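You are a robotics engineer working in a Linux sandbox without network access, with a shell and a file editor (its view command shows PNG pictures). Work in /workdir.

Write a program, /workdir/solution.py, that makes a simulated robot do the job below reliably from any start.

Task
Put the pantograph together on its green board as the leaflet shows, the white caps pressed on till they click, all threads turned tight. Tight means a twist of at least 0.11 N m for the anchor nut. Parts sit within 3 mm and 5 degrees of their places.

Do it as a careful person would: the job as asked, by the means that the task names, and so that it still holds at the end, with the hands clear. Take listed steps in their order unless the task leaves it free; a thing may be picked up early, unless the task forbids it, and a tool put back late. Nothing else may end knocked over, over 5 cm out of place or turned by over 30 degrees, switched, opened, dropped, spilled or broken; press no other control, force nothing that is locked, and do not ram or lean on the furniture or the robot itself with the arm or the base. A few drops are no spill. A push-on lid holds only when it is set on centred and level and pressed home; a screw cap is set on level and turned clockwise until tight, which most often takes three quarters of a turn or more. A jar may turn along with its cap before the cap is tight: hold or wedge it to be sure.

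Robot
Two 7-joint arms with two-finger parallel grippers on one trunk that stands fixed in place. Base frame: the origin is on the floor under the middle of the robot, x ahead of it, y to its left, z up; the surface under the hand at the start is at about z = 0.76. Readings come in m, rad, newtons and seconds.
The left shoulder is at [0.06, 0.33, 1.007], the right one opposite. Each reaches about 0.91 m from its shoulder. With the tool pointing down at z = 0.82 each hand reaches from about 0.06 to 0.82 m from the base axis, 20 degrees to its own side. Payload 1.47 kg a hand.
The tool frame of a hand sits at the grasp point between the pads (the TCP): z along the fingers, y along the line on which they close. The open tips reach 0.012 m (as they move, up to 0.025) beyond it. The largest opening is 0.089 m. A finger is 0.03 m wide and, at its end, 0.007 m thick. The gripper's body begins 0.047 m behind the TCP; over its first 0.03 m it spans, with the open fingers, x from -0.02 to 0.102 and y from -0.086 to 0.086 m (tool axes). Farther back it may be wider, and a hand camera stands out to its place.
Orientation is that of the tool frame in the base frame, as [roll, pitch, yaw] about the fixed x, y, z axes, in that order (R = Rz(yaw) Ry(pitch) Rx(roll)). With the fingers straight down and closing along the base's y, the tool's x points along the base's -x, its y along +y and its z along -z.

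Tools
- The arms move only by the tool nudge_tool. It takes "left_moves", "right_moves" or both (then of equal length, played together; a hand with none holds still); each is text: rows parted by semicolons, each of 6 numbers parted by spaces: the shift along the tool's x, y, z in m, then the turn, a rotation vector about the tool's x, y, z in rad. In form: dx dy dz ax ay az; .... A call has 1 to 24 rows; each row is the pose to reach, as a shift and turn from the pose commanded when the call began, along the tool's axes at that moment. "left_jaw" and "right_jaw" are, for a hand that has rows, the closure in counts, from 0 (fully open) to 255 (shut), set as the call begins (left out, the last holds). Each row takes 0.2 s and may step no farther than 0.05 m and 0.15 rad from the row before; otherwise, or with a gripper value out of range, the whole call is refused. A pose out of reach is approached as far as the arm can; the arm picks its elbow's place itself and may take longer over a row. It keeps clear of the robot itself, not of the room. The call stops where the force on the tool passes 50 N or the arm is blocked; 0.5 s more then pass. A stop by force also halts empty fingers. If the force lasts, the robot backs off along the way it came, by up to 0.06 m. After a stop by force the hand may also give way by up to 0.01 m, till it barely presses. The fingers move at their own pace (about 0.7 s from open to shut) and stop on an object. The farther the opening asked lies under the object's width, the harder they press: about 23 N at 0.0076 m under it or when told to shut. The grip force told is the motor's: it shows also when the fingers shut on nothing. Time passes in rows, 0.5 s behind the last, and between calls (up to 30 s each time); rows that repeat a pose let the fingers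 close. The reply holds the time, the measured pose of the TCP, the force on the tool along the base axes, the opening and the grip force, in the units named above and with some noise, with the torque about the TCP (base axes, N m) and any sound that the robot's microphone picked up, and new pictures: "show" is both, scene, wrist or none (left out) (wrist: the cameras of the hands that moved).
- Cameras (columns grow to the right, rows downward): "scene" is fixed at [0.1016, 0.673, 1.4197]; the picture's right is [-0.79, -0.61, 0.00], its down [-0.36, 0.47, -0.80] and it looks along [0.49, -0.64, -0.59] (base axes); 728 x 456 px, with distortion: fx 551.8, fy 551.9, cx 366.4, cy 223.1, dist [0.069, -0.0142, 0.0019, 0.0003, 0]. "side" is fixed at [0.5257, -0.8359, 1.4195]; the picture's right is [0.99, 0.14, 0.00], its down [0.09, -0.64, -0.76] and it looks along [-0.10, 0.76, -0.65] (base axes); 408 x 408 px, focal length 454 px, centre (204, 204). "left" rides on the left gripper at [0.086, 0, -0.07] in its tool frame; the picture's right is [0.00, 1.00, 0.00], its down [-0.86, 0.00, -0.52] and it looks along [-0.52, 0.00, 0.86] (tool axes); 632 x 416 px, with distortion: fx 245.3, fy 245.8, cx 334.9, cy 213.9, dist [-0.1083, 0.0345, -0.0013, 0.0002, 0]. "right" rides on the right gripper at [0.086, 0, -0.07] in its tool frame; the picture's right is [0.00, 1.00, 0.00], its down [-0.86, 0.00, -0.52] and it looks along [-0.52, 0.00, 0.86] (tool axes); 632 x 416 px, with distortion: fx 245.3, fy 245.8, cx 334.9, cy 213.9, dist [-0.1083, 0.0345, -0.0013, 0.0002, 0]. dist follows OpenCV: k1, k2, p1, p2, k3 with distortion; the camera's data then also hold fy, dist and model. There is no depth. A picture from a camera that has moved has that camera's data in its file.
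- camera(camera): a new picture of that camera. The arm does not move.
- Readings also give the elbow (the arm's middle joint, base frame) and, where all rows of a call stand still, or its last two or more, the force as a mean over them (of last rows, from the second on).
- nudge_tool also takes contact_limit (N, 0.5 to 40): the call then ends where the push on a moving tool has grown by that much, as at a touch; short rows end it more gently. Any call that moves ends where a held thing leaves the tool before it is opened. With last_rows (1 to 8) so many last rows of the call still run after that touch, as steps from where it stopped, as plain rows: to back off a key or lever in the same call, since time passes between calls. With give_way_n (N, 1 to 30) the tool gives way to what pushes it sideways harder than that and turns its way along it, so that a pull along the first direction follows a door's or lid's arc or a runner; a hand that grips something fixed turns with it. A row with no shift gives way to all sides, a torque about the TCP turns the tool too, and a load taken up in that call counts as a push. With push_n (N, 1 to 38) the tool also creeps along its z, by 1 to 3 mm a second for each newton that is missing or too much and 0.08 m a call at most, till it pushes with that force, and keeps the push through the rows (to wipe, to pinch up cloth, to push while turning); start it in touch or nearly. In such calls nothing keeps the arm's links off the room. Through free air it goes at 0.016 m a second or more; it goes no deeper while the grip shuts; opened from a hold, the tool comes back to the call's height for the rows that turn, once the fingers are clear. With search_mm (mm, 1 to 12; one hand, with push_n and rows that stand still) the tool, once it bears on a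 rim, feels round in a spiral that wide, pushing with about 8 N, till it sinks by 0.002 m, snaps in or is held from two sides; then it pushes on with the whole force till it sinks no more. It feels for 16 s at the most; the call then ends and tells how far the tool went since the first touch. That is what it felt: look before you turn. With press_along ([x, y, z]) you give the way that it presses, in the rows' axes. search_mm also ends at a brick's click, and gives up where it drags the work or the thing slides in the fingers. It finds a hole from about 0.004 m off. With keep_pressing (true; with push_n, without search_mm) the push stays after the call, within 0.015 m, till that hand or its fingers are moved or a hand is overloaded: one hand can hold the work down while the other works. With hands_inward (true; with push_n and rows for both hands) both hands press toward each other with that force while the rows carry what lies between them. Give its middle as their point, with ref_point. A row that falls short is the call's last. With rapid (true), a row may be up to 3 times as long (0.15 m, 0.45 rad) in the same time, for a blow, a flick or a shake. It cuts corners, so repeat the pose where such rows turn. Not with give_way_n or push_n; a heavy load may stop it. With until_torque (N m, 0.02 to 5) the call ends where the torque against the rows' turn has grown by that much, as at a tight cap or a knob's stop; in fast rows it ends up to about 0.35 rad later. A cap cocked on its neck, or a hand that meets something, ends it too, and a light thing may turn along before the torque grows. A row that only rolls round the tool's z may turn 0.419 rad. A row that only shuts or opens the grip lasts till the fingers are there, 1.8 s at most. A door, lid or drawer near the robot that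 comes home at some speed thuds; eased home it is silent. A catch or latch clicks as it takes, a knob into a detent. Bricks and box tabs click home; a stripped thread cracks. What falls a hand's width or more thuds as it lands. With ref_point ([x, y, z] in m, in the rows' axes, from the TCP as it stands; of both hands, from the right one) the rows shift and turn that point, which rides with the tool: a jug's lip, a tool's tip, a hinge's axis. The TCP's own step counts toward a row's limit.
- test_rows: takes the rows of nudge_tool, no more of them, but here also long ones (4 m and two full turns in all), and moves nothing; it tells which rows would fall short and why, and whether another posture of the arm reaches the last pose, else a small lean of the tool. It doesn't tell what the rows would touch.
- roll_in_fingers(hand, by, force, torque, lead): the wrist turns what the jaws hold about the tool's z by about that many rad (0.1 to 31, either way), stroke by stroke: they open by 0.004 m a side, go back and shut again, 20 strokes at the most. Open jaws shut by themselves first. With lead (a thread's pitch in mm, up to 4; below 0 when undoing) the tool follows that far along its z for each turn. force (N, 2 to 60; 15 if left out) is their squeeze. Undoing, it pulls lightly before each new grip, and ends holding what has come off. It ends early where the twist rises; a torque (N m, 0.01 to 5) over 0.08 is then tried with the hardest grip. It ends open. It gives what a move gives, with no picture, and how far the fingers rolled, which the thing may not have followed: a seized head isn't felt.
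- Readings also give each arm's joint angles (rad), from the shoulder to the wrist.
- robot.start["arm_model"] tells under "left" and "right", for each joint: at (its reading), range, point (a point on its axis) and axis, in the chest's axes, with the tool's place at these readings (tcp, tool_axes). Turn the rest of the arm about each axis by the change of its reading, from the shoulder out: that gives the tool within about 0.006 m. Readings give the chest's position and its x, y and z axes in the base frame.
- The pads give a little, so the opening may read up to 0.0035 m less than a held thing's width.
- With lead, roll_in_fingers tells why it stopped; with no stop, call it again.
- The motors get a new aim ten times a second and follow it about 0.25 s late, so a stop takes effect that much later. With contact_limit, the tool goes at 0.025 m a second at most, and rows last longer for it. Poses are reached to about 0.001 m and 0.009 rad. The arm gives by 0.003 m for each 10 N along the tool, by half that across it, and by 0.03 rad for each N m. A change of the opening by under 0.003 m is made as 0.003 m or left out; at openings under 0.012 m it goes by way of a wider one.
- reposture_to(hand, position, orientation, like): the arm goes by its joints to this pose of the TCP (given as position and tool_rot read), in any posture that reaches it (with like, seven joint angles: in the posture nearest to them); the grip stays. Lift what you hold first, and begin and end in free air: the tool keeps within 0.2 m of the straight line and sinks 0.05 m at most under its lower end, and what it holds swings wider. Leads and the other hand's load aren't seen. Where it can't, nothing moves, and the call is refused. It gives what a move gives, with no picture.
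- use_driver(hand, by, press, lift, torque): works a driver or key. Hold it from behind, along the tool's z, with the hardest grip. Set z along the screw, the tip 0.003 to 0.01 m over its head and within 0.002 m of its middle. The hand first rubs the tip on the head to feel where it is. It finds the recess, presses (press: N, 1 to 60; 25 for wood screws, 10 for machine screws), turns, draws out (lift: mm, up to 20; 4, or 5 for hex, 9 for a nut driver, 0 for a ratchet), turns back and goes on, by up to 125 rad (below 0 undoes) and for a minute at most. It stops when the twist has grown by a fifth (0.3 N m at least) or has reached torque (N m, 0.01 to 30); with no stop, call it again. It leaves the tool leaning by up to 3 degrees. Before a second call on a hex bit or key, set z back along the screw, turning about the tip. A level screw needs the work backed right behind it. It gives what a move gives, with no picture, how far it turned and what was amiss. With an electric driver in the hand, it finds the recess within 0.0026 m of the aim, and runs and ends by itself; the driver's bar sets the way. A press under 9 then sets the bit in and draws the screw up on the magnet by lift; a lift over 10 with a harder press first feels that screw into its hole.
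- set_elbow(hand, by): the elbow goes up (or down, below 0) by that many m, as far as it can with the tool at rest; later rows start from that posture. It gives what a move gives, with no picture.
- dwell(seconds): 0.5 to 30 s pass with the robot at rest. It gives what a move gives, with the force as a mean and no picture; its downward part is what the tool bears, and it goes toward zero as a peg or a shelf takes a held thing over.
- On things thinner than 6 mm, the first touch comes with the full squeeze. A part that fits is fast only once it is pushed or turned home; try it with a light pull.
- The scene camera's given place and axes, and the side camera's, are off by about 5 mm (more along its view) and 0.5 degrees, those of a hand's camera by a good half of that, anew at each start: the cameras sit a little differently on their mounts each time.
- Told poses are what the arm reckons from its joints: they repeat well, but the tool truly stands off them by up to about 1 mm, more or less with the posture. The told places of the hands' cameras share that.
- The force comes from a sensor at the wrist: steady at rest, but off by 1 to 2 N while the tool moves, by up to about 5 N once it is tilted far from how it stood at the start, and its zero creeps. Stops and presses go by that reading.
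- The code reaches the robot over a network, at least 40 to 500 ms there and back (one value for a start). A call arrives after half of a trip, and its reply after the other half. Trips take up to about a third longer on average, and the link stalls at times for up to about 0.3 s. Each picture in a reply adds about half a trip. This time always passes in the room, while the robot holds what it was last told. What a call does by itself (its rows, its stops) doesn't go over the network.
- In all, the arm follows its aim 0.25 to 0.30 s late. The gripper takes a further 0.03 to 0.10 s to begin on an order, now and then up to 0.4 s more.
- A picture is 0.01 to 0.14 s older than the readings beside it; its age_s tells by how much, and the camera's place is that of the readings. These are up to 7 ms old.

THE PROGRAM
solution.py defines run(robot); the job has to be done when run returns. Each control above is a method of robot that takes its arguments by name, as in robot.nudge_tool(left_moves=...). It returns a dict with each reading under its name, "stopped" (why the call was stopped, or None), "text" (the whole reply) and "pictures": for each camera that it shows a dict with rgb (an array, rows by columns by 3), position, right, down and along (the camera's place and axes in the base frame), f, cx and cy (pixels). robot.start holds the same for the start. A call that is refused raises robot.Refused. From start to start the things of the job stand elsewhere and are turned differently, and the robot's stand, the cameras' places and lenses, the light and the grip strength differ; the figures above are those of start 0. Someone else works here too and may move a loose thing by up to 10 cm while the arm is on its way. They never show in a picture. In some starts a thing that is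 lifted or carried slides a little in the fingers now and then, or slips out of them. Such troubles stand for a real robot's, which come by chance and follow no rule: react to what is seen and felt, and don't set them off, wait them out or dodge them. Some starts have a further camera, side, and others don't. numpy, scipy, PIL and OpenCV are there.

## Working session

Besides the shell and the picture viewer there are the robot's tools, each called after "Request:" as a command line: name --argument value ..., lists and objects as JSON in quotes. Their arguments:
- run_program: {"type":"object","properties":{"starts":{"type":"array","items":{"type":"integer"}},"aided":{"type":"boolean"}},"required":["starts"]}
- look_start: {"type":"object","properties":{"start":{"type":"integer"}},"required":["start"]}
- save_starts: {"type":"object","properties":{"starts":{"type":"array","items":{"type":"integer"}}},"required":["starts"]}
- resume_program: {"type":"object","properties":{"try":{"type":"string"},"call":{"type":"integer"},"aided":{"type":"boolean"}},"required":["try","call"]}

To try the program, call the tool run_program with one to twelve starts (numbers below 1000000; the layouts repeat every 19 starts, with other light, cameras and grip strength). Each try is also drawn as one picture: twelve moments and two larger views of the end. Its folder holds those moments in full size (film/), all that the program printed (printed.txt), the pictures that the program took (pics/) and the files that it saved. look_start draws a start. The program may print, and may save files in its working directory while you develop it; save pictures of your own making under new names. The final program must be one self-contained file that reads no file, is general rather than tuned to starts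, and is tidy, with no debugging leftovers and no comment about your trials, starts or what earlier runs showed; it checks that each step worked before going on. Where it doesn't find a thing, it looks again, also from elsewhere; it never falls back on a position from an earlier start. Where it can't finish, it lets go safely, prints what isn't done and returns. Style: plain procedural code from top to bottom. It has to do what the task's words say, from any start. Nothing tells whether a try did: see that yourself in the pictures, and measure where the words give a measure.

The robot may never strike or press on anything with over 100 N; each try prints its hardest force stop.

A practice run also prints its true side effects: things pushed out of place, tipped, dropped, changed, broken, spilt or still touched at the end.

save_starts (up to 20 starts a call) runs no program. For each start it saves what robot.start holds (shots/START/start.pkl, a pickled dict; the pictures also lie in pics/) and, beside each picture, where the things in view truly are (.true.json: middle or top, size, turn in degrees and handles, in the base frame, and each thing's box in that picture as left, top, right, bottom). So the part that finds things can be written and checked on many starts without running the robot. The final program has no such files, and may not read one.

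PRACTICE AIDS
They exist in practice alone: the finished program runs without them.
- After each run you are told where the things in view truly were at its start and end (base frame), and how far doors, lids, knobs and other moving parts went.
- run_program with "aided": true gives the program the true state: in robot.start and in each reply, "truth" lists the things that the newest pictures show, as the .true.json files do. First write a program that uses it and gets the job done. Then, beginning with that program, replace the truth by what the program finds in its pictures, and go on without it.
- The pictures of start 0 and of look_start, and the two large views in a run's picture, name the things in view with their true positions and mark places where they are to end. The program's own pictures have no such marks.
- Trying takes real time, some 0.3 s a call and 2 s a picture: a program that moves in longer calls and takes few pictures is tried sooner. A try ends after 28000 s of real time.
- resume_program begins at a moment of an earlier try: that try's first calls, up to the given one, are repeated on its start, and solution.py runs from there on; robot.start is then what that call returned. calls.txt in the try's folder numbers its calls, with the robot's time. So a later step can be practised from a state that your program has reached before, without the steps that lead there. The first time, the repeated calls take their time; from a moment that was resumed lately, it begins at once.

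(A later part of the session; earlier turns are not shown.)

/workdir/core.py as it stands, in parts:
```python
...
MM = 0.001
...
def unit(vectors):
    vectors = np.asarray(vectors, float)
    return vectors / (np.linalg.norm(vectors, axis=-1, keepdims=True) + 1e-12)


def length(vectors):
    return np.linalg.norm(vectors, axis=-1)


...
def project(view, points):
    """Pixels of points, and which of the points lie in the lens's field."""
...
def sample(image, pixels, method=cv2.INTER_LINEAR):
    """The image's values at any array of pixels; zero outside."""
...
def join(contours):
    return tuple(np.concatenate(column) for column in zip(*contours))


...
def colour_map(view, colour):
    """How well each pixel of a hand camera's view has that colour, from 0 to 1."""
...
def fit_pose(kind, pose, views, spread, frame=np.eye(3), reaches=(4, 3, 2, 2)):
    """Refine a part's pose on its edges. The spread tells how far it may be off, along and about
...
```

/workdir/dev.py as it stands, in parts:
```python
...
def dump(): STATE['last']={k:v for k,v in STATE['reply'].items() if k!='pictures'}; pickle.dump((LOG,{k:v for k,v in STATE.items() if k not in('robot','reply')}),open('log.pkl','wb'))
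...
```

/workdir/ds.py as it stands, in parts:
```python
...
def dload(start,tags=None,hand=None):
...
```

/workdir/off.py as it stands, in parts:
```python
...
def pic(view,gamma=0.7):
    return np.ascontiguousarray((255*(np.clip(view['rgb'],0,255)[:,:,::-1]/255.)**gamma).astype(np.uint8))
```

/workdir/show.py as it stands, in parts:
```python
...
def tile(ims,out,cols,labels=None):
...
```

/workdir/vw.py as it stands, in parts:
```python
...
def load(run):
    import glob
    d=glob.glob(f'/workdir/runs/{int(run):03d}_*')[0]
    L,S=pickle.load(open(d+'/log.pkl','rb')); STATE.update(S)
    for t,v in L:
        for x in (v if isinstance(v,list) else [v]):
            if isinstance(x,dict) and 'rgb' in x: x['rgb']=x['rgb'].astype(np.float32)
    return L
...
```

```bash
cd /workdir && cat src/50_parts.py src/55_find.py; cat ds.py; cat build.py; cat off.py; cat vw.py
```

```text
# ---------------------------------------------------------------- the shapes of the small parts

# Each is a stack of cylinders (from, to, radius) up its axis, from the middle of the widest one.
SHAPES = {kind: np.array(stack) * MM for kind, stack in {
    "foot": [(-7, 7, 11), (7, 25, 2.4)],
    "tracer": [(-7, 7, 11), (7, 25, 2.4)],
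    "cap": [(-6.5, 6.5, 9)],
    "nut": [(-3.5, 3.5, 11), (-8.5, -3.5, 6)],
    "ring": [(-5.5, 5.5, 13)],
    "holder": [(-8, 8, 7), (-19, -8, 2.4), (-22.5, -19, 1.8), (-25, -22.5, 0.6), (8, 23, 2.8)]}.items()}
BORES = {"cap": [(-6.5 * MM, 2.4 * MM)], "nut": [(-8.5 * MM, 2.2 * MM), (3.5 * MM, 2.2 * MM)],
         "ring": [(-5.5 * MM, 2.7 * MM), (5.5 * MM, 2.7 * MM)]}
ARM_HOLES = {"long": np.linspace(-103.1, 103.1, 7) * MM, "short": np.linspace(-51.55, 51.55, 3) * MM}
ARM_HALF = {"long": np.array([113.1, 8, 2.5]) * MM, "short": np.array([61.55, 8, 2.5]) * MM}


def ray_hits(shape, points, rays, nearest):
    """Whether rays, in a part's own frame, pass through it beyond that distance."""
    a = rays[..., 0] ** 2 + rays[..., 1] ** 2 + 1e-12
    b = points[..., 0] * rays[..., 0] + points[..., 1] * rays[..., 1]
    c = points[..., 0] ** 2 + points[..., 1] ** 2
    climb = np.where(np.abs(rays[..., 2]) < 1e-9, 1e-9, rays[..., 2])
    hit = False
    for low, high, radius in shape:
        root = np.sqrt(np.maximum(b * b - a * (c - radius ** 2), 0))
        ends = (low - points[..., 2]) / climb, (high - points[..., 2]) / climb
        enter = np.maximum(np.maximum((-b - root) / a, np.minimum(*ends)), nearest)
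        hit = hit | (np.minimum((-b + root) / a, np.maximum(*ends)) > enter)
    return hit


def part_contour(kind, base, axis, eye, spacing=1.5 * MM):
    """The edges of a part seen from the eye, for one pose or an array of poses.
    Returns points, tangents, outward directions, which are in sight and which are outline."""
    shape = SHAPES[kind]
    along = dot(eye - base, axis)[..., None]
    towards = eye - base - along * axis
    across = length(towards)[..., None]
    frame = np.stack([unit(towards), np.cross(axis, unit(towards)), axis], -2)
    zero = 0 * across
    rims = [(z, radius, side) for low, high, radius in shape for z, side in ((low, -1), (high, 1))
            if not any(z in other[:2] and other[2] > radius for other in shape)]
    pieces = []
    for z, radius, side in rims + [(z, radius, 0) for z, radius in BORES.get(kind, [])]:
        count = int(2 * np.pi * radius / spacing / 2) * 2 + 2
        out = flat(zero + (np.arange(count) + 0.5) * 2 * np.pi / count)
        pieces.append((radius * out + UP * z, np.cross(UP, out), out + UP * side))
    for low, high, radius in shape:
        heights = np.arange(low + spacing / 2, high, spacing)
        for side in (-1, 1):
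            out = flat(side * np.arccos(np.minimum(radius / (across + 1e-9), 1)) + 0 * heights)
            pieces.append((radius * out + UP * heights[:, None], UP + 0 * out, out))
    points, tangents, outwards = (np.concatenate(column, -2) for column in zip(*pieces))
    rays = unit(np.stack([across, zero, along], -1) - points)
    normals = unit(np.cross(tangents, rays))
    normals *= np.where(dot(normals, outwards) < 0, -1, 1)[..., None]
    visible = ~ray_hits(shape, points + 0.02 * MM * outwards, rays, 0.2 * MM)
    outline = visible & ~ray_hits(shape, points + 0.7 * MM * normals, rays, -1.0)
    return base[..., None, :] + points @ frame, tangents @ frame, normals @ frame, visible, outline


def find_any_edges(view, points, tangents, outwards, reach):
    """Like find_edges, for edges whose colours aren't known; the nearer of two equal ones wins."""
    lines, normals, size, in_sight = across_contour(view, points, tangents, outwards, reach + 1)
    values = np.maximum(sample(view["rgb"], lines, cv2.INTER_CUBIC), 1)
    steps, light_steps = (length(v[:, 2:] - v[:, :-2]) for v in (values, values ** 1.9))
    away = np.linspace(-1, 1, steps.shape[1])
    summit = light_steps >= ndimage.maximum_filter1d(light_steps, 3, axis=1)
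    index = (np.sqrt(steps) * summit * (1 - 0.6 * away ** 2))[:, 1:-1].argmax(1) + 1
    offset, _ = peak(light_steps * (np.abs(np.arange(steps.shape[1]) - index[:, None]) <= 1))
    strength = steps[np.arange(len(index)), index]
    trust = np.clip(strength / 12, 0, 1) * (strength > 3) * (np.abs(offset) < reach)
    return points[in_sight], normals[in_sight], (offset * size)[in_sight], size[in_sight], trust[in_sight]


def arm_contour(kind, eye):
    """The outline and the holes of a wooden arm, in its own frame like the eye."""
    half, parts = ARM_HALF[kind], []
    for axis in (0, 1):
        for side in (-1, 1):
            out, along = np.eye(3)[axis] * side, np.eye(3)[1 - axis] * (half[1 - axis] - 1.5 * MM)
            middle = out * half[axis] + UP * half[2] * (-1 if eye @ out > half[axis] else 1)
            parts.append(line_contour(middle - along, middle + along, out, [-0.9, -0.3, 0.3], 8 + 24 * axis))
    for x in ARM_HOLES[kind]:
        parts.append(circle_contour(np.array([x, 0, half[2]]), 2.75 * MM, [0.75, 0.65, 0], 14))
    return join(parts)


def edges_of(kind, pose, view, reach):
    origin, axes = pose
    if kind in ARM_HOLES:
        return find_edges(view, placed(arm_contour(kind, (view["place"] - origin) @ axes), *pose), reach)
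    points, tangents, outwards, visible, _ = part_contour(kind, origin, axes[:, 2], view["place"], MM)
    return find_any_edges(view, points[visible], tangents[visible], outwards[visible], reach)


def fit_pose(kind, pose, views, spread, frame=np.eye(3), reaches=(4, 3, 2, 2)):
    """Refine a part's pose on its edges. The spread tells how far it may be off, along and about
    the frame's axes; a seventh unknown takes up the blur that swells or shrinks an outline.
    Returns the pose and the share of its edges that are in place."""
    origin, axes = pose
    prior = np.eye(7)
    prior[:6, :6] = np.kron(np.eye(2), frame.T)
    prior /= np.r_[spread, 0.3 * MM][:, None]
    for reach in reaches:
        points, normals, offsets, size, trust = join(edges_of(kind, (origin, axes), view, reach) for view in views)
        drift = np.r_[origin - pose[0], turn_of(axes @ pose[1].T), 0]
        rows, weights = np.c_[normals, np.cross(points - origin, normals), np.ones(len(size))], trust / (0.8 * size)
        step, _, _ = robust_step(rows, offsets, weights, prior, -prior @ drift, 0.5 * reach)
        origin, axes = origin + step[:3], turn(step[3:6]) @ axes
    in_place = trust / (1 + ((offsets - rows @ step) / size) ** 2)
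    return (origin, axes), in_place.sum() / max(len(trust), 30)


# ---------------------------------------------------------------- finding the parts

def disc(radius):
    """A round kernel; the radius is in cells."""
    size = np.arange(-int(radius), int(radius) + 1)
    return (np.hypot(size[:, None], size) <= radius).astype(np.float32)


def upright(axis):
    """The frame whose z is this axis."""
    return turn(swing(UP, axis))


def tilt_of(pose):
    return np.arccos(np.clip(pose[1][2, 2], -1, 1))


def depth_below(kind, axes):
    """How far the lowest point of a small part with this axis lies under its middle."""
    rise = axes[..., 2]
    return np.max([radius * np.sqrt(np.maximum(1 - rise ** 2, 0)) - end * rise
                   for low, high, radius in SHAPES[kind] for end in (low, high)], 0)


def levels():
    return STATE["table"] + np.array([0, MAT_THICK, BOARD_THICK])


def body_colour(kind):
    """Black and white both glint and shade, so outlines go by their common grey."""
    return "grey" if COLOUR_OF[kind] in ("black", "white") else COLOUR_OF[kind]


def spot_blobs(views, colour, middle, half):
    """Middles of round patches of a colour on the table that the views agree on, the clearest first."""
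    cell = 1.5 * MM
    inner = disc(6.5 * MM / cell)
    rim = disc(21 * MM / cell) - np.pad(disc(15.5 * MM / cell), 4)
    grids = np.array([plane_grid(middle, half, STATE["table"] + z * MM, cell) for z in (7, 12, 17, 22)])
    votes = colour_votes(views, colour, grids)
    filled, around = (np.array([cv2.filter2D(layer, -1, kernel / kernel.sum()) for layer in votes])
                      for kernel in (inner, rim))
    ground = sum(colour_votes(views, name, grids[0]) for name in ("mat", "board", "yellow", "lattice"))
    scores = (filled - 0.7 * around) * (filled > 0.55) * (cv2.filter2D(ground, -1, rim / rim.sum()) > 0.4)
    tops = (scores >= ndimage.maximum_filter(scores, (7, 13, 13))) & (scores > (0.42 if colour == "yellow" else 0.55))
    blobs = []
    for point in grids[tops][np.argsort(-scores[tops])]:
        if all(length((point - other)[:2]) > 14 * MM for other in blobs):
            blobs.append(point)
    return blobs


def edge_maps(view):
    """For eight directions, how strong an edge that runs that way is near each pixel, from 0 to 1."""
    if "edges" not in view:
        gx, gy = (cv2.Sobel(view["rgb"], -1, k, 1 - k, scale=0.125) for k in (1, 0))
        xx, xy, yy = dot(gx, gx), dot(gx, gy), dot(gy, gy)
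        size = np.sqrt(xx + yy)
        across = [(xx * s * s - 2 * xy * s * c + yy * c * c) / (size ** 2 + 1e-3) for c, s, _ in flat(np.arange(8) * np.pi / 8)]
        view["edges"] = np.array([cv2.GaussianBlur(share ** 2 * size / (size + 5), (0, 0), 0.8) for share in across], np.float32)
    return view["edges"]


def inner_points(kind):
    """Points inside a small part with the colour that each shows and its weight."""
    low, high, radius = SHAPES[kind][0]
    rim = flat(np.arange(8) * np.pi / 4) * (radius - 2 * MM)
    pieces = [(np.r_[rim + UP * (low + 2 * MM), rim + UP * (high - 2 * MM)], body_colour(kind), 0.5)]
    return pieces + [(UP * np.linspace(start + 2 * MM, end - 2 * MM, 4)[:, None], "grey", 0.2)
                     for start, end, thickness in SHAPES[kind] if 2 * MM < thickness < 3 * MM]


def resting_poses(kind, middle, views, count):
    """The likeliest distinct poses of a small part resting on the ground near a middle; the first is upright."""
    index = np.arange(300 * (count > 1)) + 0.5
    rise = 1 - index / 150
    axes = np.r_[[UP], flat(index * 2.39996) * np.sqrt(1 - rise ** 2)[:, None] + UP * rise[:, None]]
    frames = np.array([upright(axis) for axis in axes])
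    origins = middle * [1, 1, 0] + UP * (levels()[1] + depth_below(kind, axes))[:, None]
    shifts = np.array([plane_grid([0, 0], 7.5 * MM, z - levels()[1], 1.5 * MM) for z in levels()]).reshape(-1, 3)
    scores = np.zeros((len(axes), len(shifts)))
    for view in views:
        height, width = view["clear"].shape
        steps = project(view, origins[0] + shifts)[0] - project(view, origins[0])[0]
        steps = steps.round().astype(int) @ [1, width]

        def gather(maps, points, layers, weights):
            pixels = project(view, points)[0].round().astype(int)
            weights = weights * seen_at(view, view["clear"], points)[1] / weights.sum(1, keepdims=True)
            cells = (layers * height * width + pixels @ [1, width])[..., None] + steps
            return np.einsum("aps,ap->as", maps.take(cells, mode="clip") - 0.35, weights.astype(np.float32))

        points, tangents, _, visible, _ = part_contour(kind, origins, axes, view["place"], 4 * MM)
        run = project(view, points + tangents * MM)[0] - project(view, points)[0]
        scores += gather(edge_maps(view), points, np.round(bearing(run.T).T * 8 / np.pi).astype(int) % 8, visible)
        for points, colour, weight in inner_points(kind):
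            points = origins[:, None] + points @ frames.transpose(0, 2, 1)
            scores += weight * gather(colour_map(view, colour), points, 0, np.ones(points.shape[:2]))
    poses = []
    for _ in range(count):
        way = scores.max(1).argmax() if poses else 0
        poses.append((origins[way] + shifts[scores[way].argmax()], frames[way]))
        scores[axes @ axes[way] > 0.97] = -np.inf
    return poses


def settle(kind, middle, views, count=8):
    """The pose of a small part of this kind near this middle, and how well it explains the views."""
    views = [view for view in views if seen_at(view, view["clear"], middle[None])[1][0]]
    fits = []
    for pose in resting_poses(kind, middle, views, count):
        pose, edges = fit_pose(kind, pose, views, [3 * MM] * 3 + [0.2] * 3, reaches=(3, 3, 2, 2))
        gap = np.abs(pose[0][2] - depth_below(kind, pose[1][:, 2]) - levels()).min()
        fits.append((edges, gap * 1000, pose))
    return fits
from off import *
import glob,re,sys,time
def dsets():
    return {int(re.search(r'start(\d+)',d).group(1)):d for d in sorted(glob.glob('/workdir/runs/02[1-3]_start*'))}
def dload(start,tags=None,hand=None):
    L,S=pickle.load(open(dsets()[start]+'/log.pkl','rb')); STATE.clear(); STATE.update(S); L=dict(L)
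    V=[]
    for r in L['raw']:
        t=r['tag'] if isinstance(r['tag'],str) else r['tag'][0]
        if (tags and t not in tags) or (hand and r['hand']!=hand): continue
        p=dict(r['picture']); p['rgb']=cv2.imdecode(p['rgb'],1)
        v=make_view(p,r['hand'],r['width']); v['tag']=r['tag']; v['truth']=r['truth']; V.append(v)
    if hand:
        STATE['board']=L['board '+hand]; STATE['tint']={}
        C=[]
        for r in L['raw']:
            if r['tag']=='cal' and r['hand']==hand:
                p=dict(r['picture']); p['rgb']=cv2.imdecode(p['rgb'],1); C.append(make_view(p,hand,r['width']))
        measure_tint(C); L['cal']=C
    return V,L
NAME={'pivot foot':'foot','tracer foot':'tracer','pivot cap':'cap','anchor nut':'nut','ring weight':'ring','lead holder':'holder','long arm':'long','short arm':'short'}
def truths(V):
    T=[]
    for v in V:
        for t in v['truth'] or []:
            if t['name'] in NAME and not any(u['kind']==NAME[t['name']] and length(u['c']-t['centre'])<0.004 for u in T):
                T.append(dict(kind=NAME[t['name']],c=np.array(t['centre']),tilt=t['tilt'],yaw=t['yaw']))
    return T
from vw import overlay
import glob,sys
s=''.join(open(f).read() for f in sorted(glob.glob('/workdir/src/*.py')))
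open('/workdir/core.py','w').write(s)
for f in sys.argv[1:]: s+='\n\n'+open(f).read()
open('/workdir/solution.py','w').write(s.rstrip()+'\n')
import subprocess,pickle,numpy as np,cv2
subprocess.run(['python3','-c',"import glob;open('/workdir/core.py','w').write(''.join(open(f).read() for f in sorted(glob.glob('/workdir/src/*.py'))))"])
from core import *
import core
from show import tile
np.set_printoptions(precision=2,suppress=True,linewidth=170)
def init(st):
    STATE.clear()
    a=np.arctan2(0.5170,0.8560); s,c=np.sin(a),np.cos(a)
    STATE.update(reply=st,arm={h:read_arm(st,h) for h in HANDS},mount={h:np.zeros(6) for h in HANDS},table=0.76,done=set(),
      camera={h:(CAMERA_AT,np.array([[0,1,0],[-c,0,-s],[-s,0,c]])) for h in HANDS})
def pic(view,gamma=0.7):
    return np.ascontiguousarray((255*(np.clip(view['rgb'],0,255)[:,:,::-1]/255.)**gamma).astype(np.uint8))
import sys
from off import *
def load(run):
    import glob
    d=glob.glob(f'/workdir/runs/{int(run):03d}_*')[0]
    L,S=pickle.load(open(d+'/log.pkl','rb')); STATE.update(S)
    for t,v in L:
        for x in (v if isinstance(v,list) else [v]):
            if isinstance(x,dict) and 'rgb' in x: x['rgb']=x['rgb'].astype(np.float32)
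    return L
def crop(v,box=(235,100,435,300),s=2):
    return cv2.resize(pic(v)[box[1]:box[3],box[0]:box[2]][::-1,::-1],None,fx=s,fy=s,interpolation=cv2.INTER_CUBIC)
if __name__=='__main__':
    L=load(sys.argv[1]); 
    if len(sys.argv)<3: print([(i,t) for i,(t,v) in enumerate(L)])
    else:
        idx=eval(sys.argv[2]); box=eval(sys.argv[3]) if len(sys.argv)>3 else (235,100,435,300); s=float(sys.argv[4]) if len(sys.argv)>4 else 2
        tile([crop(L[i][1],box,s) for i in idx],'v/a.png',int(1600/((box[2]-box[0])*s)),[f'{i} {L[i][0]}' for i in idx])
def overlay(v,kind,pose,half=22,res=0.2,centre=None):
    c=pose[0] if centre is None else centre; d=unit(c-v['place']); r=v['axes'][0]*-1; r=unit(r-d*(r@d)); dn=np.cross(d,r)
    g=np.arange(-half,half,res)*MM
    im=pic({'rgb':sample(v['rgb'],project(v,c+g[None,:,None]*r+g[:,None,None]*dn)[0],cv2.INTER_CUBIC)},0.6)
    if kind is None: return im
    if kind in ARM_HOLES: P=placed(arm_contour(kind,(v['place']-pose[0])@pose[1]),*pose)[0]; vis=ol=np.ones(len(P),bool)
    else: P,T,O,vis,ol=part_contour(kind,pose[0],pose[1][:,2],v['place'])
    X=v['place']+(P-v['place'])*(length(c-v['place'])/((P-v['place'])@d))[:,None]-c
    for x,a,b in zip(X,vis,ol):
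        if a: cv2.circle(im,(int(round((x@r/MM+half)/res)),int(round((x@dn/MM+half)/res))),0,(255,0,255) if b else (255,255,0),-1)
    return im
```

```bash
cd /workdir && cat dev.py; echo ------; cat x.py; echo ------; cat x2.py; echo ------; cat x3.py; echo -----; cat x4.py; echo ----; cat t.py; echo ----; cat t2.py; cat pr.sh; cat show.py
```

```text
import pickle
LOG=[]
np.set_printoptions(precision=2,suppress=True,linewidth=170)
def keep(tag,x): LOG.append((tag,x))
def slim(v): return {k:(x.astype(np.uint8) if k=='rgb' else x) for k,x in v.items()}
def dump(): STATE['last']={k:v for k,v in STATE['reply'].items() if k!='pictures'}; pickle.dump((LOG,{k:v for k,v in STATE.items() if k not in('robot','reply')}),open('log.pkl','wb'))
def say(tag,hand):
    r=STATE['reply']; p,R=tool_pose(hand)
    print(tag,'t',r['time_s'],'p',np.round(p*1000,1),'F',reading(hand,'wrist_force')-STATE['tare'][hand],'T',reading(hand,'ft_torque'),'w',round(opening(hand)*1000,1),'g',reading(hand,'gripper_force'),'stop',(r['stopped'] or '')[:90],[l for l in r['text'].split('\n') if not any(l.startswith(k) for k in ('time_s','left_','right_','chest','left joints','right joints','stopped'))])
def truth(name,near=None):
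    T=STATE['robot'].camera(camera='scene')['truth']
    T+=STATE['robot'].camera(camera='side')['truth']
    c=[t for t in T if t['name']==name]
    if near is not None: c.sort(key=lambda t:length(np.array(t['centre'])-near))
    return c
def start_views(robot):
    return [make_view(robot.start['pictures'][n],n if n in HANDS else None) for n in robot.start['pictures']]
def save_state(name):
    pickle.dump({k:v for k,v in STATE.items() if k not in('robot','reply')},open('/workdir/state_%s.pkl'%name,'wb'))
def snap(h,tag,*a,**k):
    v=look(h,*a,**k); keep(tag,slim(v)); return v
def tpick(h,c,bottom,size,heading,tip_above,lean=0,squeeze=None,margin=0.012):
    R=tool_axes(heading,lean)
    g=np.array([c[0],c[1],bottom+tip_above])-R[:,2]*tip_reach(size)
    now=STATE['aim'][h][0]
    move(h,[now[0],now[1],max(now[2],0.87)])
    move(h,[g[0],g[1],0.85],R,width=size+margin)
    snap(h,'above',g+UP*0.03); tare(h)
    move(h,g,settle=2,step=0.01,contact_limit=8); say('at grip',h)
    snap(h,'open')
    hold_still(h,4,width=0 if squeeze is None else size-squeeze); say('gripped',h)
    snap(h,'gripped')
    snap(h,'lifted',g+UP*0.07); say('lifted',h)
    return g
def to_tool(v,pose): return (pose[0]-v['tool'])@v['tool_axes'], v['tool_axes'].T@pose[1]
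def from_tool(v,g): return v['tool']+v['tool_axes']@g[0], v['tool_axes']@g[1]
def up(h,z=0.85):
    p=STATE['aim'][h][0]
    if p[2]<z: move(h,[p[0],p[1],z])
def vpick(h,kind,c,heading,tip_below,size,axes=np.eye(3),margin=0.012):
    R=tool_axes(heading); c=np.array(c,float)
    up(h); move(h,[c[0],c[1],0.85],R,width=size+margin)
    v=snap(h,'above '+kind,[c[0],c[1],0.828]); tare(h)
    pose,q=fit_pose(kind,(c,axes),[v],[.005,.005,.001 if kind in ARM_HOLES else .0002,.001,.001,.1]); print(kind,'seen',(pose[0]-c)*1000,q)
    if kind in ARM_HOLES: R=tool_axes(bearing(pose[1][:,0]))
    g=pose[0]-UP*tip_below+UP*tip_reach(size)
    move(h,g,R,settle=2,step=0.01,contact_limit=8)
    hold_still(h,4,width=0); say('gripped',h)
    v=snap(h,'gripped '+kind)
    pose,q=fit_pose(kind,pose,[v],[.005,.005,.001 if kind in ARM_HOLES else .0001,.001,.001,.1]); grip=to_tool(v,pose); print('   in hand',grip[0]*1000,q)
    v=snap(h,'lifted '+kind,g+UP*0.05)
    pose,q=fit_pose(kind,from_tool(v,grip),[v],[.003,.001,.001,.005,.03,.02] if kind in ARM_HOLES else [.003,.001,.0001,.001,.001,.02],v['tool_axes']); g2=to_tool(v,pose); print('   lifted',g2[0]*1000,turn_of(g2[1]@grip[1].T)*1000,q)
    return g2 if kind in ARM_HOLES else (g2[0],grip[1])
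def vover(h,kind,grip,local,yaw,height):
    """hover with the part's origin that much over a board point; returns function giving tool pose"""
    def pose(extra):
        if yaw is None: R=STATE['aim'][h][1]
        else: R=STATE['board'][1]@turn(UP*yaw)@grip[1].T
        return board_point(local+extra)-R@grip[0],R
    p,R=pose(UP*height)
    up(h); move(h,[p[0],p[1],0.85],R)
    v=snap(h,'over '+kind,*pose(UP*(height+0.03))); b0=STATE['board']
    print('   board',fit_board([v],(8,5,3,2)),(STATE['board'][0]-b0[0])*1000,turn_of(STATE['board'][1]@b0[1].T)*1000)
    v2=snap(h,'near '+kind,*pose(UP*height)); tare(h); b0=STATE['board']
    print('   board',fit_board([v,v2]),(STATE['board'][0]-b0[0])*1000,turn_of(STATE['board'][1]@b0[1].T)*1000)
    return pose
def where(h,grip):
    p,R=tool_pose(h); return on_board(p+R@grip[0])*1000
def lower(h,pose,grip,off,limit=3,below=0.002):
    move(h,*pose(np.r_[off,-below]),step=0.002,contact_limit=limit); say('touch',h); print('   at',where(h,grip))
def release(h,tag,size):
    hold_still(h,3,width=size+0.012)
    return snap(h,'released '+tag,STATE['aim'][h][0]+UP*0.04)

def resume(robot,path):
    L,S=pickle.load(open(path,'rb')); STATE.update(S); STATE.update(robot=robot,reply=robot.start)
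def run(robot):
    try: main(robot)
    finally: dump()
------
def main(robot):
    resume(robot,'/workdir/runs/013_start25/log.pkl')
    h='right'
    for name,c,z,hd,off in (('top',(0.526,-0.252),0.766,-np.pi/2,(0,0)),('left',(0.392,-0.237),0.766,0.5,(0.002,0)),('right',(0.671,-0.253),0.760,0,(0,0.003)),('tracer',(0.565,-0.175),0.766,0.3,(-0.0025,0.0))):
        grip=vpick(h,'cap',(*c,z+0.0065),hd,0.0045,0.018)
        pose=vover(h,'cap',grip,SPOTS[name]+UP*(0.0192+0.0065),None,0.011)
        lower(h,pose,grip,off)
        if where(h,grip)[2]>28:
            hold_still(h,12,push_n=4,give_way_n=1); say('give',h); print('   at',where(h,grip))
        if where(h,grip)[2]<28:
            move(h,tool_pose(h)[0]-UP*0.02,step=0.001,contact_limit=18); say('press',h); print('   at',where(h,grip))
        else:
            move(h,tool_pose(h)[0]+UP*0.025); lower(h,pose,grip,(0,0))
            move(h,tool_pose(h)[0]-UP*0.02,step=0.001,contact_limit=18); say('press',h); print('   at',where(h,grip))
        v=release(h,'cap '+name,0.018)
        print(name,truth('pivot cap',board_point(SPOTS[name]))[0]['centre'])
    grip=vpick(h,'nut',(0.494,-0.207,0.7745),0.3,0.0035,0.022)
    pose=vover(h,'nut',grip,SPOTS['anchor']+UP*(0.014+0.0085),None,0.015)
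    lower(h,pose,grip,(0,0))
    hold_still(h,8,push_n=3,give_way_n=1); say('give',h); print('   at',where(h,grip))
    snap(h,'nut on')
    for k in range(4):
        STATE['reply']=robot.roll_in_fingers(hand=h,by=12,lead=0.8,torque=0.16); forget_aim(h); say('roll',h); print('   at',where(h,grip), truth('anchor nut')[0])
        snap(h,'rolled')
        if 'no stop' not in STATE['reply']['text'] and k: break
    v=release(h,'nut',0.022)
    park(h)
------
def main(robot):
    resume(robot,'/workdir/runs/018_start25/log.pkl')
    h='right'; STATE['done']|={'cap left','cap top','cap right','cap tracer','nut'}
    c=np.array([0.5838,-0.3425,0.773]); ax=flat(np.radians(246.4)); pose=(c,turn(swing(UP,ax)))
    V=[]
    move(h,[c[0],c[1],0.86],tool_axes(-1.0),width=0.026)
    for hd,lean in ((-0.4,0),(1.15,0.2)):
        V.append(snap(h,'holder',[c[0],c[1],0.825],tool_axes(hd,lean)))
    pose,q=fit_pose('holder',pose,V,[.005,.005,.002,.1,.1,.1]); print(pose[0]*1000,pose[1][:,2],q)
    R=tool_axes(bearing(-pose[1][:,2]),np.radians(55))
    off=np.array([-0.0098,0,tip_reach(0.014)-0.003])
    g=pose[0]-R@off
    snap(h,'pre',g+UP*0.03,R); tare(h)
    move(h,g,R,settle=2,step=0.005,contact_limit=5); say('at',h)
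    hold_still(h,4,width=0); say('grip',h)
    v=snap(h,'gripped'); pose,q=fit_pose('holder',pose,[v],[.003,.003,.0002,.02,.02,.05]); grip=to_tool(v,pose); print(grip[0]*1000,grip[1][:,2],q)
    v=snap(h,'lifted',g+UP*0.08)
    Rp=tool_axes(np.radians(-60),np.radians(-35)); Rp=turn(swing(Rp@grip[1][:,2],UP))@Rp
    t=lambda z: seat('holder')[0]+UP*z-Rp@grip[0]
    print(posture(h,t(0),Rp))
    move(h,[t(0)[0],t(0)[1],0.89],Rp)
    v=snap(h,'over',t(0.045)); print(fit_board([v],(8,5,3,2)),STATE['board'][0])
    v2=snap(h,'near',t(0.022)); print(fit_board([v,v2]),STATE['board'][0]); tare(h)
    move(h,t(0.0),step=0.002,contact_limit=3); say('touch',h); print('   at',where(h,grip))
    snap(h,'down')
    hold_still(h,3,width=0.026)
    snap(h,'open'); print(truth('lead holder'))
    snap(h,'up',STATE['aim'][h][0]+UP*0.04)
    grip=vpick(h,'ring',(0.396,-0.315,0.7715),0.3,0.004,0.026)
    pose=vover(h,'ring',grip,local_seat('ring')[0],None,0.018)
    lower(h,pose,grip,(0.002,0))
    hold_still(h,8,push_n=3,give_way_n=1); say('give',h); print('   at',where(h,grip))
    release(h,'ring',0.026); print(truth('ring weight'),truth('lead holder'))
    park(h)
------
RAW=[]
_look=look
def look(hand,*a,**k):
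    v=_look(hand,*a,**k)
    p=dict(STATE['reply']['pictures'][hand]); p['rgb']=cv2.imencode('.png',p['rgb'])[1]
    RAW.append(dict(tag=STATE.get('tag'),hand=hand,width=v['width'],picture=p,truth=STATE['reply'].get('truth'),t=STATE['reply']['time_s']))
    return v
def survey(hand,centre):
    V=[]
    for dx,dy,height,roll,lean in ((-0.07,0.07,0.21,0.0,0.4),(0.1,0.07,0.2,-0.3,0.45),(0.1,-0.07,0.2,0.3,0.45),(-0.07,-0.07,0.21,0.5,0.4),(0.02,0,0.27,-0.2,0.5)):
        eye=np.array([centre[0]+dx,centre[1]+dy*np.sign(-centre[1]),0.76+height])
        R=tool_axes(outward(hand,eye)+roll,lean)
        V.append(look(hand,eye-R@CAMERA_AT,R))
    return V
def main(robot):
    begin(robot); keep('raw',RAW); keep('truth0',robot.start['truth'])
    V=start_views(robot); print(spot_board(V),STATE['board'][0]); home=STATE['board'][0].copy(); STATE['home']=home
    park('left')
    for h in ('right','left'):
        STATE['tag']='cal'
        q,CV=calibrate(h); print(h,q,STATE['mount'][h]*1000,STATE['board'][0]*1000,np.degrees(bearing(STATE['board'][1][:,0])))
        keep('board '+h,STATE['board'])
        STATE['tag']='survey'; n=len(RAW)
        survey(h,home+[0,0.3 if h=='left' else -0.3,0])
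        T={}
        for r in RAW[n:]:
            for t in r['truth']:
                if t['name']!='setting board' and (t['centre'][1]>home[1])==(h=='left'): T[(t['name'],round(t['centre'][0],2),round(t['centre'][1],2))]=t
        T=sorted(T.values(),key=lambda t:t['centre'][0])
        print([(t['name'],t['centre'],t['tilt']) for t in T])
        for i,t in enumerate(T):
            c=np.array(t['centre']); STATE['tag']=('near',t['name'],tuple(c))
            odd=t['tilt']>3 or i%5==2 and h=='right'
            for roll in ((-1.3,0,1.3) if odd else ((-1.3,0,1.3)[i%3]*(h=='right'),)):
                p=np.array([c[0],c[1],0.835]); hd=outward(h,p)
                for lean in (0,0.2,0.4,0.6):
                    R=tool_axes(hd,lean)@turn(UP*roll); P=p-R[:,2]*0+0
                    if posture(h,P,R) is not None: break
                try: look(h,P,R,width=0.04)
                except Setback as e: print('setback',e)
        hold_still(h,1,width=FULL_OPENING)
        park(h)
-----
def main(robot):
    resume(robot,'/workdir/runs/022_start50/log.pkl'); h='right'; forget_aim(h)
    print(reading(h,'joint angles'))
    p=np.array([0.33,-0.336,0.835]); hd=outward(h,p); R=tool_axes(hd,0)@turn(UP*-1.3)
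    print(posture(h,p,R))
    try: move(h,p,R,settle=3,width=0.04)
    except Setback as e: print(e)
    print(STATE['reply']['text'])
    for roll in (0,1.3,2.5,0,-1.3,-2.5):
      for z in (0.8,0.87):
        p[2]=z; R=tool_axes(hd,0)@turn(UP*roll)
        try: move(h,p+UP*0.02,R,settle=3,width=0.04)
        except Setback as e: print(e)
        print(roll,z,(tool_pose(h)[0]-p)*1000,reading(h,'joint angles'),posture(h,p+UP*0.02,R))
----
from ds import *
OFF={'foot':9,'tracer':9,'nut':-2.5,'holder':-1,'cap':0,'ring':0}
for s in eval(sys.argv[1]):
    A,L=dload(s,['survey','near'],'right'); V=[v for v in A if v['tag']=='survey']; T=[t for t in truths(V) if t['kind'] not in ARM_HOLES]
    t0=time.time(); ne=[]
    for colour in ('grey','red','yellow'):
        B=spot_blobs(V,colour,STATE['home']+[0,-0.32,0],[0.24,0.2]); ne.append(len(B))
        for b in B:
            t=min(T,key=lambda t:length((t['c']-b)[:2])); d=length((t['c']-b)[:2])
            if d>0.014 or 'hit' in t or body_colour(t['kind'])!=colour: continue
            t['hit']=1
            if t['tilt']>3:
              N=[v for v in A if v['tag']!='survey' and length(np.array(v['tag'][2])-t['c'])<0.005]
              o=''
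              for W in (V,V+N):
                F=settle(t['kind'],b,W); F.sort(key=lambda f:-f[0])
                F=[F[0]]+[f for f in F if abs(f[2][1][:,2]@F[0][2][1][:,2])<0.97][:1]
                o+='  ||  '+' | '.join('%.2f g%.1f t%3.0f e%.1f'%(f[0],f[1],np.degrees(tilt_of(f[2])),1000*length(f[2][0]+f[2][1][:,2]*OFF[t['kind']]*MM-t['c'])) for f in F)
              print(s,'%6s %3d'%(t['kind'],t['tilt']),o)
    print('B',s,ne,'missed',[(t['kind'],t['c']) for t in T if 'hit' not in t],round(time.time()-t0,1))
----
from ds import *
FL=np.diag([1.,-1,-1])
def flipm(kind,pose,W):
    a=fit_pose(kind,pose,W,[3*MM]*3+[.2]*3,reaches=(2,2)); b=fit_pose(kind,(pose[0],pose[1]@FL),W,[3*MM]*3+[.2]*3,reaches=(3,2,2))
    r=[]
    for p,q in (a,b):
        P,n,o,sz,tr=join(edges_of(kind,p,v,2) for v in W)
        thin=length(np.cross(P-p[0],p[1][:,2]))<SHAPES[kind][0][2]-MM
        ip=tr/(1+(o/sz)**2)
        r.append('%.2f thin %.2f(%d)'%(q,ip[thin].mean(),thin.sum()))
    return ' vs '.join(r)
for s,pose in pickle.load(open('hold.pkl','rb')):
    A,L=dload(s,['survey','near'],'right'); V=[v for v in A if v['tag']=='survey']
    for t in truths(V):
        if t['tilt']<40: continue
        N=[v for v in A if v['tag']!='survey' and length(np.array(v['tag'][2])-t['c'])<0.005]
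        if t['kind']=='holder': p=pose
        else: p=max(settle(t['kind'],t['c'],V+N),key=lambda f:f[0])[2]
        print(s,t['kind'],p[1][:,2],flipm(t['kind'],p,V),' || ',flipm(t['kind'],p,N))
sed 's/np.float64//g; s/ T \[[^]]*\]//; s/stopped in row/row/; s/([a-z]* hand): the force on the tool changed by as much as was asked; the//' runs/$(printf %03d $1)_*/printed.txt | grep -v "${2:-^gripped}" | cut -c1-${3:-250} | sed ':a;N;$!ba;s/\n   at/ at/g'; tail -1 runs/$(printf %03d $1)_*/calls.txt
import sys,cv2,numpy as np
def prep(f,crop=None,scale=1.0,gain=1.5,flip=True):
    i=cv2.imread(f)
    if crop: i=i[crop[1]:crop[3],crop[0]:crop[2]]
    if flip: i=i[::-1,::-1]
    i=cv2.resize(i,None,fx=scale,fy=scale,interpolation=cv2.INTER_CUBIC)
    return (255*(i/255.)**(1/gain)).astype(np.uint8)
def tile(ims,out,cols,labels=None):
    h=max(i.shape[0] for i in ims); w=max(i.shape[1] for i in ims)
    rows=(len(ims)+cols-1)//cols
    S=np.zeros((rows*h,cols*w,3),np.uint8)
    for k,i in enumerate(ims):
        S[k//cols*h:k//cols*h+i.shape[0],k%cols*w:k%cols*w+i.shape[1]]=i
        if labels: cv2.putText(S,str(labels[k]),(k%cols*w+3,k//cols*h+12),0,0.42,(0,255,255),1)
    cv2.imwrite(out,S)
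```

View /workdir/start0/pics/000_scene.png

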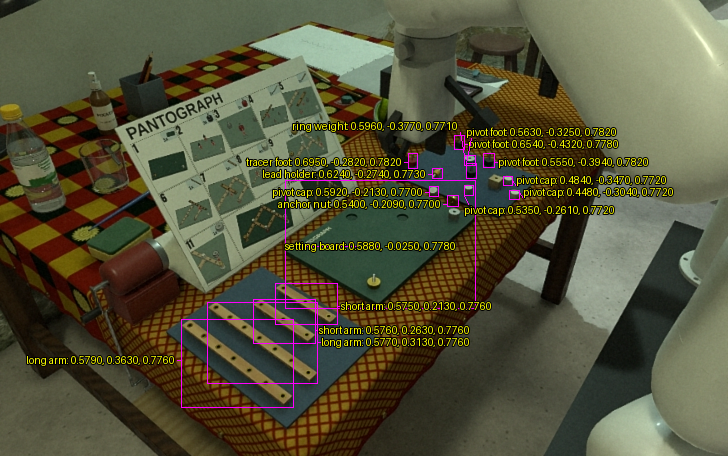

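```bash
cd /workdir && cat > t3.py <<'E'
from ds import *
ims=[];lab=[]
for s,pose in pickle.load(open('hold.pkl','rb')):
    A,L=dload(s,['near'],'right')
    N=[v for v in A if length(np.array(v['tag'][2])-pose[0])<0.005]
    for v in N[:2]:
        ax=pose[1][:,2]; side=unit(np.cross(ax,v['place']-pose[0]))
        g=pose[0]+np.arange(-30,30,0.2)[None,:,None]*MM*ax+np.arange(-9,9,0.2)[:,None,None]*MM*side
        px=project(v,g)[0]
        im=pic({'rgb':sample(v['rgb'],px,cv2.INTER_CUBIC)},0.6)
        gm=(np.dstack([sample(colour_map(v,c),px) for c in ('white','yellow','black')])*255).astype(np.uint8)
        ims.append(np.vstack([im,gm])); lab.append(s)
tile(ims[:30],'v/a.png',5,lab)
E
python3 t3.py
```

```text
(no output)
```

View /workdir/v/a.png

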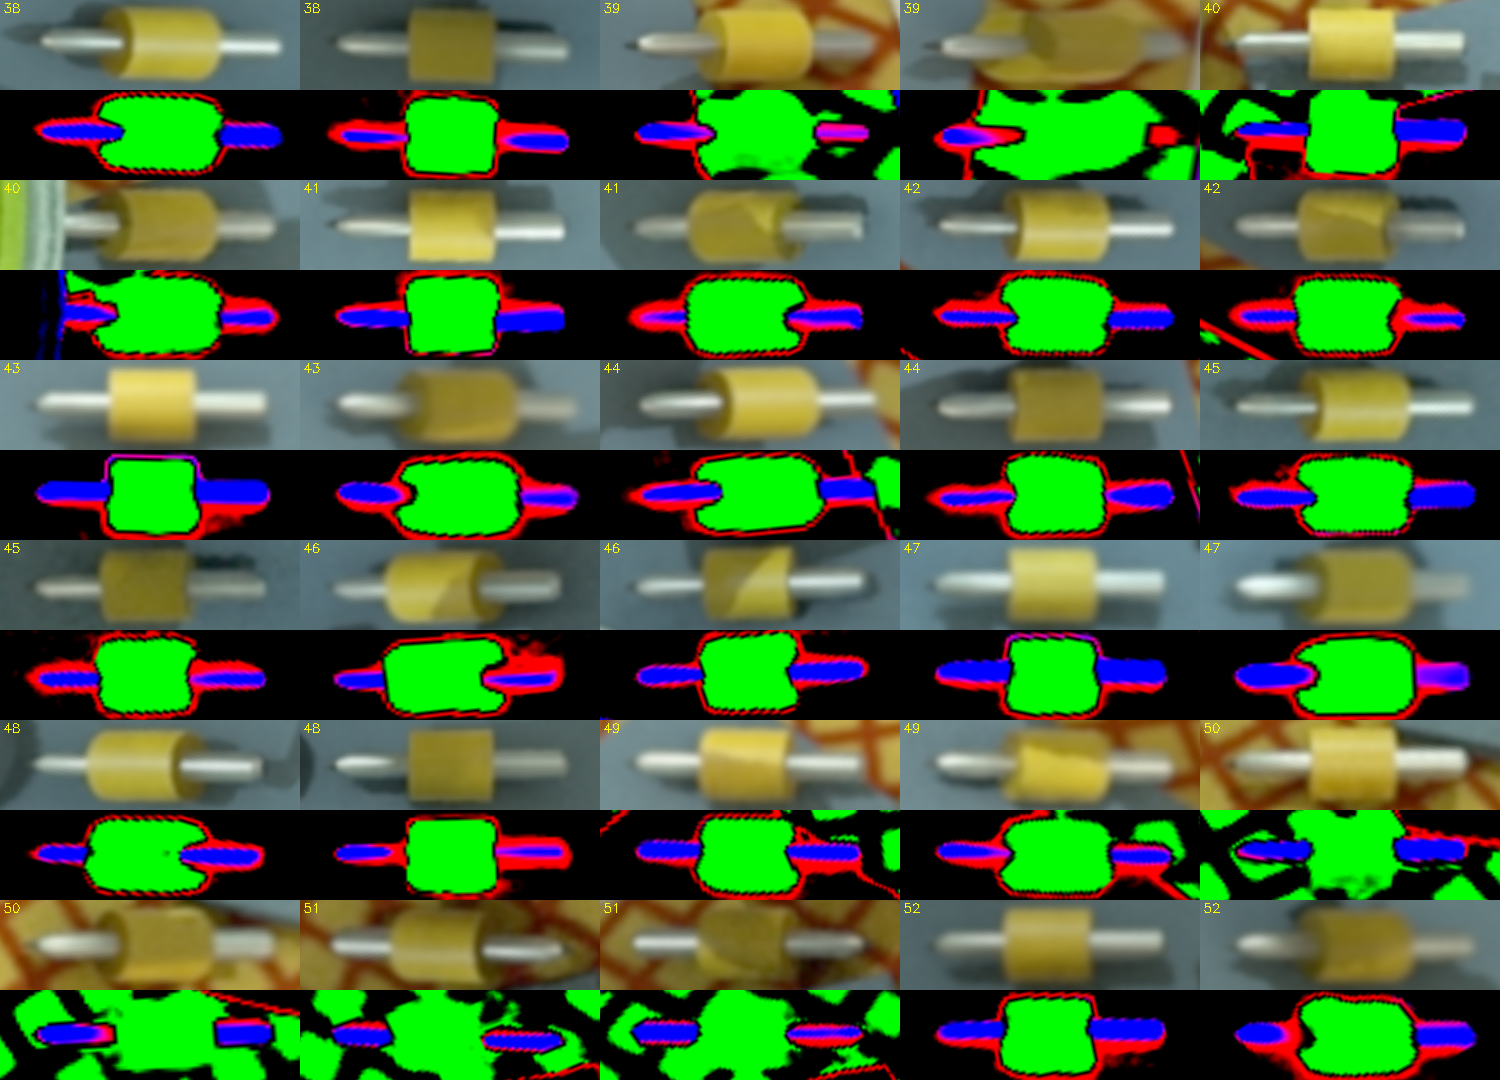

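```bash
cd /workdir && cat > t3.py <<'E'
from ds import *
FL=np.diag([1.,-1,-1])
rows=[]
for s,pose in pickle.load(open('hold.pkl','rb')):
    A,L=dload(s,['near'],'right')
    N=[v for v in A if length(np.array(v['tag'][2])-pose[0])<0.005]
    if s==51: pose=(pose[0],pose[1]@FL)
    out=[]
    for p in (pose,(pose[0],pose[1]@FL)):
        p,q=fit_pose('holder',p,N,[2*MM]*3+[.1]*3,reaches=(3,2,2))
        r=[]
        for v in N:
            ax=p[1][:,2]; side=unit(np.cross(ax,v['place']-p[0]))
            z=np.arange(-30,30.1,0.5); y=np.arange(-6,6.1,0.5)
            g=p[0]+z[None,:,None]*MM*ax+y[:,None,None]*MM*side
            r.append(sample(v['rgb'],project(v,g)[0],cv2.INTER_CUBIC))
        out.append((np.array(r),q))
    rows.append((s,out))
pickle.dump(rows,open('holdp.pkl','wb'))
ims=[cv2.resize(np.vstack([pic({'rgb':x},0.6) for x in o[0][0]]),None,fx=2.5,fy=2.5,interpolation=cv2.INTER_CUBIC) for s,o in rows]
tile(ims,'v/a.png',5,[s for s,o in rows])
E
python3 t3.py; cat > t4.py <<'E'
import pickle,numpy as np
np.set_printoptions(precision=2,suppress=True,linewidth=200)
z=np.arange(-30,30.1,0.5); y=np.arange(-6,6.1,0.5)
for s,out in pickle.load(open('holdp.pkl','rb')):
    o=[]
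    for R,q in out:
        B=np.log(R[...,2]+6); 
        c=B[:,np.abs(y)<=0.5].mean(1)-B[:,(np.abs(y)>=2.5)&(np.abs(y)<=3)].mean(1)
        lead=(z>=23)&(z<=24.5)
        d=(c[:,lead].mean(1)-c[:,lead[::-1]].mean(1))
        w=B[:,np.abs(y)<=2].mean(1)
        def rel(sg):
            m=lambda a,b:w[:,(sg*z>=a)&(sg*z<=b)].mean(1)
            return m(21,22.5)-m(16,19)
        o.append('q%.2f lead %s=%5.2f end %s=%5.2f'%(q,d,d.mean(),rel(1)-rel(-1),(rel(1)-rel(-1)).mean()))
    print(s,' | '.join(o))
E
python3 t4.py
```

```text
38 q0.63 lead [ 0.94  0.16 -0.08]= 0.34 end [ 0.25  0.24 -0.09]= 0.13 | q0.61 lead [-0.53 -0.03  0.1 ]=-0.15 end [-0.19 -0.23  0.11]=-0.10
39 q0.74 lead [2.1  1.1  1.04]= 1.41 end [-0.03  1.05  0.17]= 0.40 | q0.70 lead [-2.08 -1.13 -0.92]=-1.38 end [ 0.05 -0.96 -0.08]=-0.33
40 q0.65 lead [-0.79  0.55 -1.33]=-0.52 end [0.37 0.02 0.86]= 0.42 | q0.63 lead [ 0.37 -0.24  1.29]= 0.47 end [-0.18 -0.03 -0.78]=-0.33
41 q0.71 lead [0.3  0.13 0.2 ]= 0.21 end [ 0.24  0.19 -0.12]= 0.10 | q0.67 lead [-0.36 -0.12 -0.2 ]=-0.23 end [-0.23 -0.2   0.12]=-0.10
42 q0.67 lead [0.48 0.03 0.03]= 0.18 end [0.27 0.32 0.08]= 0.22 | q0.64 lead [-0.33 -0.02 -0.04]=-0.13 end [-0.24 -0.32 -0.06]=-0.20
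43 q0.63 lead [0.31 0.23 0.25]= 0.26 end [0.12 0.37 0.12]= 0.20 | q0.60 lead [-0.23 -0.16 -0.33]=-0.24 end [ 0.04 -0.44 -0.09]=-0.17
44 q0.63 lead [0.43 0.52 0.48]= 0.48 end [ 0.45  0.37 -0.2 ]= 0.21 | q0.61 lead [-0.52 -0.46 -0.44]=-0.48 end [-0.45 -0.34  0.2 ]=-0.19
45 q0.66 lead [ 0.71  0.12 -0.09]= 0.25 end [ 0.3   0.25 -0.24]= 0.10 | q0.62 lead [-0.49 -0.1   0.02]=-0.19 end [-0.23 -0.29  0.24]=-0.10
46 q0.61 lead [0.07 0.02 0.24]= 0.11 end [-0.19  0.07  0.29]= 0.06 | q0.58 lead [-0.05 -0.02 -0.26]=-0.11 end [ 0.22  0.01 -0.3 ]=-0.02
47 q0.61 lead [ 0.28 -0.02  0.4 ]= 0.22 end [0.16 0.53 0.19]= 0.29 | q0.64 lead [-0.24  0.01 -0.24]=-0.16 end [ 0.01 -0.61 -0.01]=-0.20
48 q0.68 lead [-0.74  0.29  0.83]= 0.13 end [-0.31  0.    0.31]=-0.00 | q0.62 lead [ 0.32 -0.31 -0.74]=-0.24 end [ 0.29  0.01 -0.22]= 0.03
49 q0.62 lead [0.35 1.2  0.63]= 0.73 end [-0.3   0.12  0.32]= 0.05 | q0.60 lead [-0.4  -0.94 -0.58]=-0.64 end [ 0.44 -0.05 -0.3 ]= 0.03
50 q0.63 lead [-0.02  0.27 -0.03]= 0.08 end [0.47 0.59 0.92]= 0.66 | q0.66 lead [ 0.25 -0.11 -0.45]=-0.10 end [-0.12 -0.62 -0.58]=-0.44
51 q0.56 lead [0.14 0.52 0.06]= 0.24 end [0.39 0.49 0.06]= 0.31 | q0.55 lead [-0.27 -0.39  0.04]=-0.21 end [-0.38 -0.46 -0.01]=-0.29
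52 q0.62 lead [0.17 0.28 0.42]= 0.29 end [0.03 0.2  0.36]= 0.19 | q0.60 lead [-0.16 -0.19 -0.43]=-0.26 end [ 0.05 -0.24 -0.34]=-0.18
53 q0.72 lead [0.09 0.32 0.53]= 0.31 end [-0.2  -0.37  0.22]=-0.12 | q0.68 lead [-0.1  -0.33 -0.54]=-0.32 end [ 0.19  0.38 -0.21]= 0.12
54 q0.67 lead [ 0.23 -0.02  0.16]= 0.12 end [0.21 0.22 0.03]= 0.15 | q0.63 lead [-0.3   0.02 -0.19]=-0.16 end [-0.21 -0.22 -0.03]=-0.16
55 q0.63 lead [ 1.03 -0.45  0.01]= 0.20 end [ 0.62 -0.35  0.88]= 0.38 | q0.59 lead [-0.8   0.52  0.25]=-0.01 end [-0.74  0.22 -1.05]=-0.53
56 q0.67 lead [-0.38  0.27  0.64]= 0.18 end [-0.51  0.08  0.38]=-0.02 | q0.64 lead [ 0.3  -0.36 -1.12]=-0.39 end [ 0.46 -0.12 -0.41]=-0.02
```

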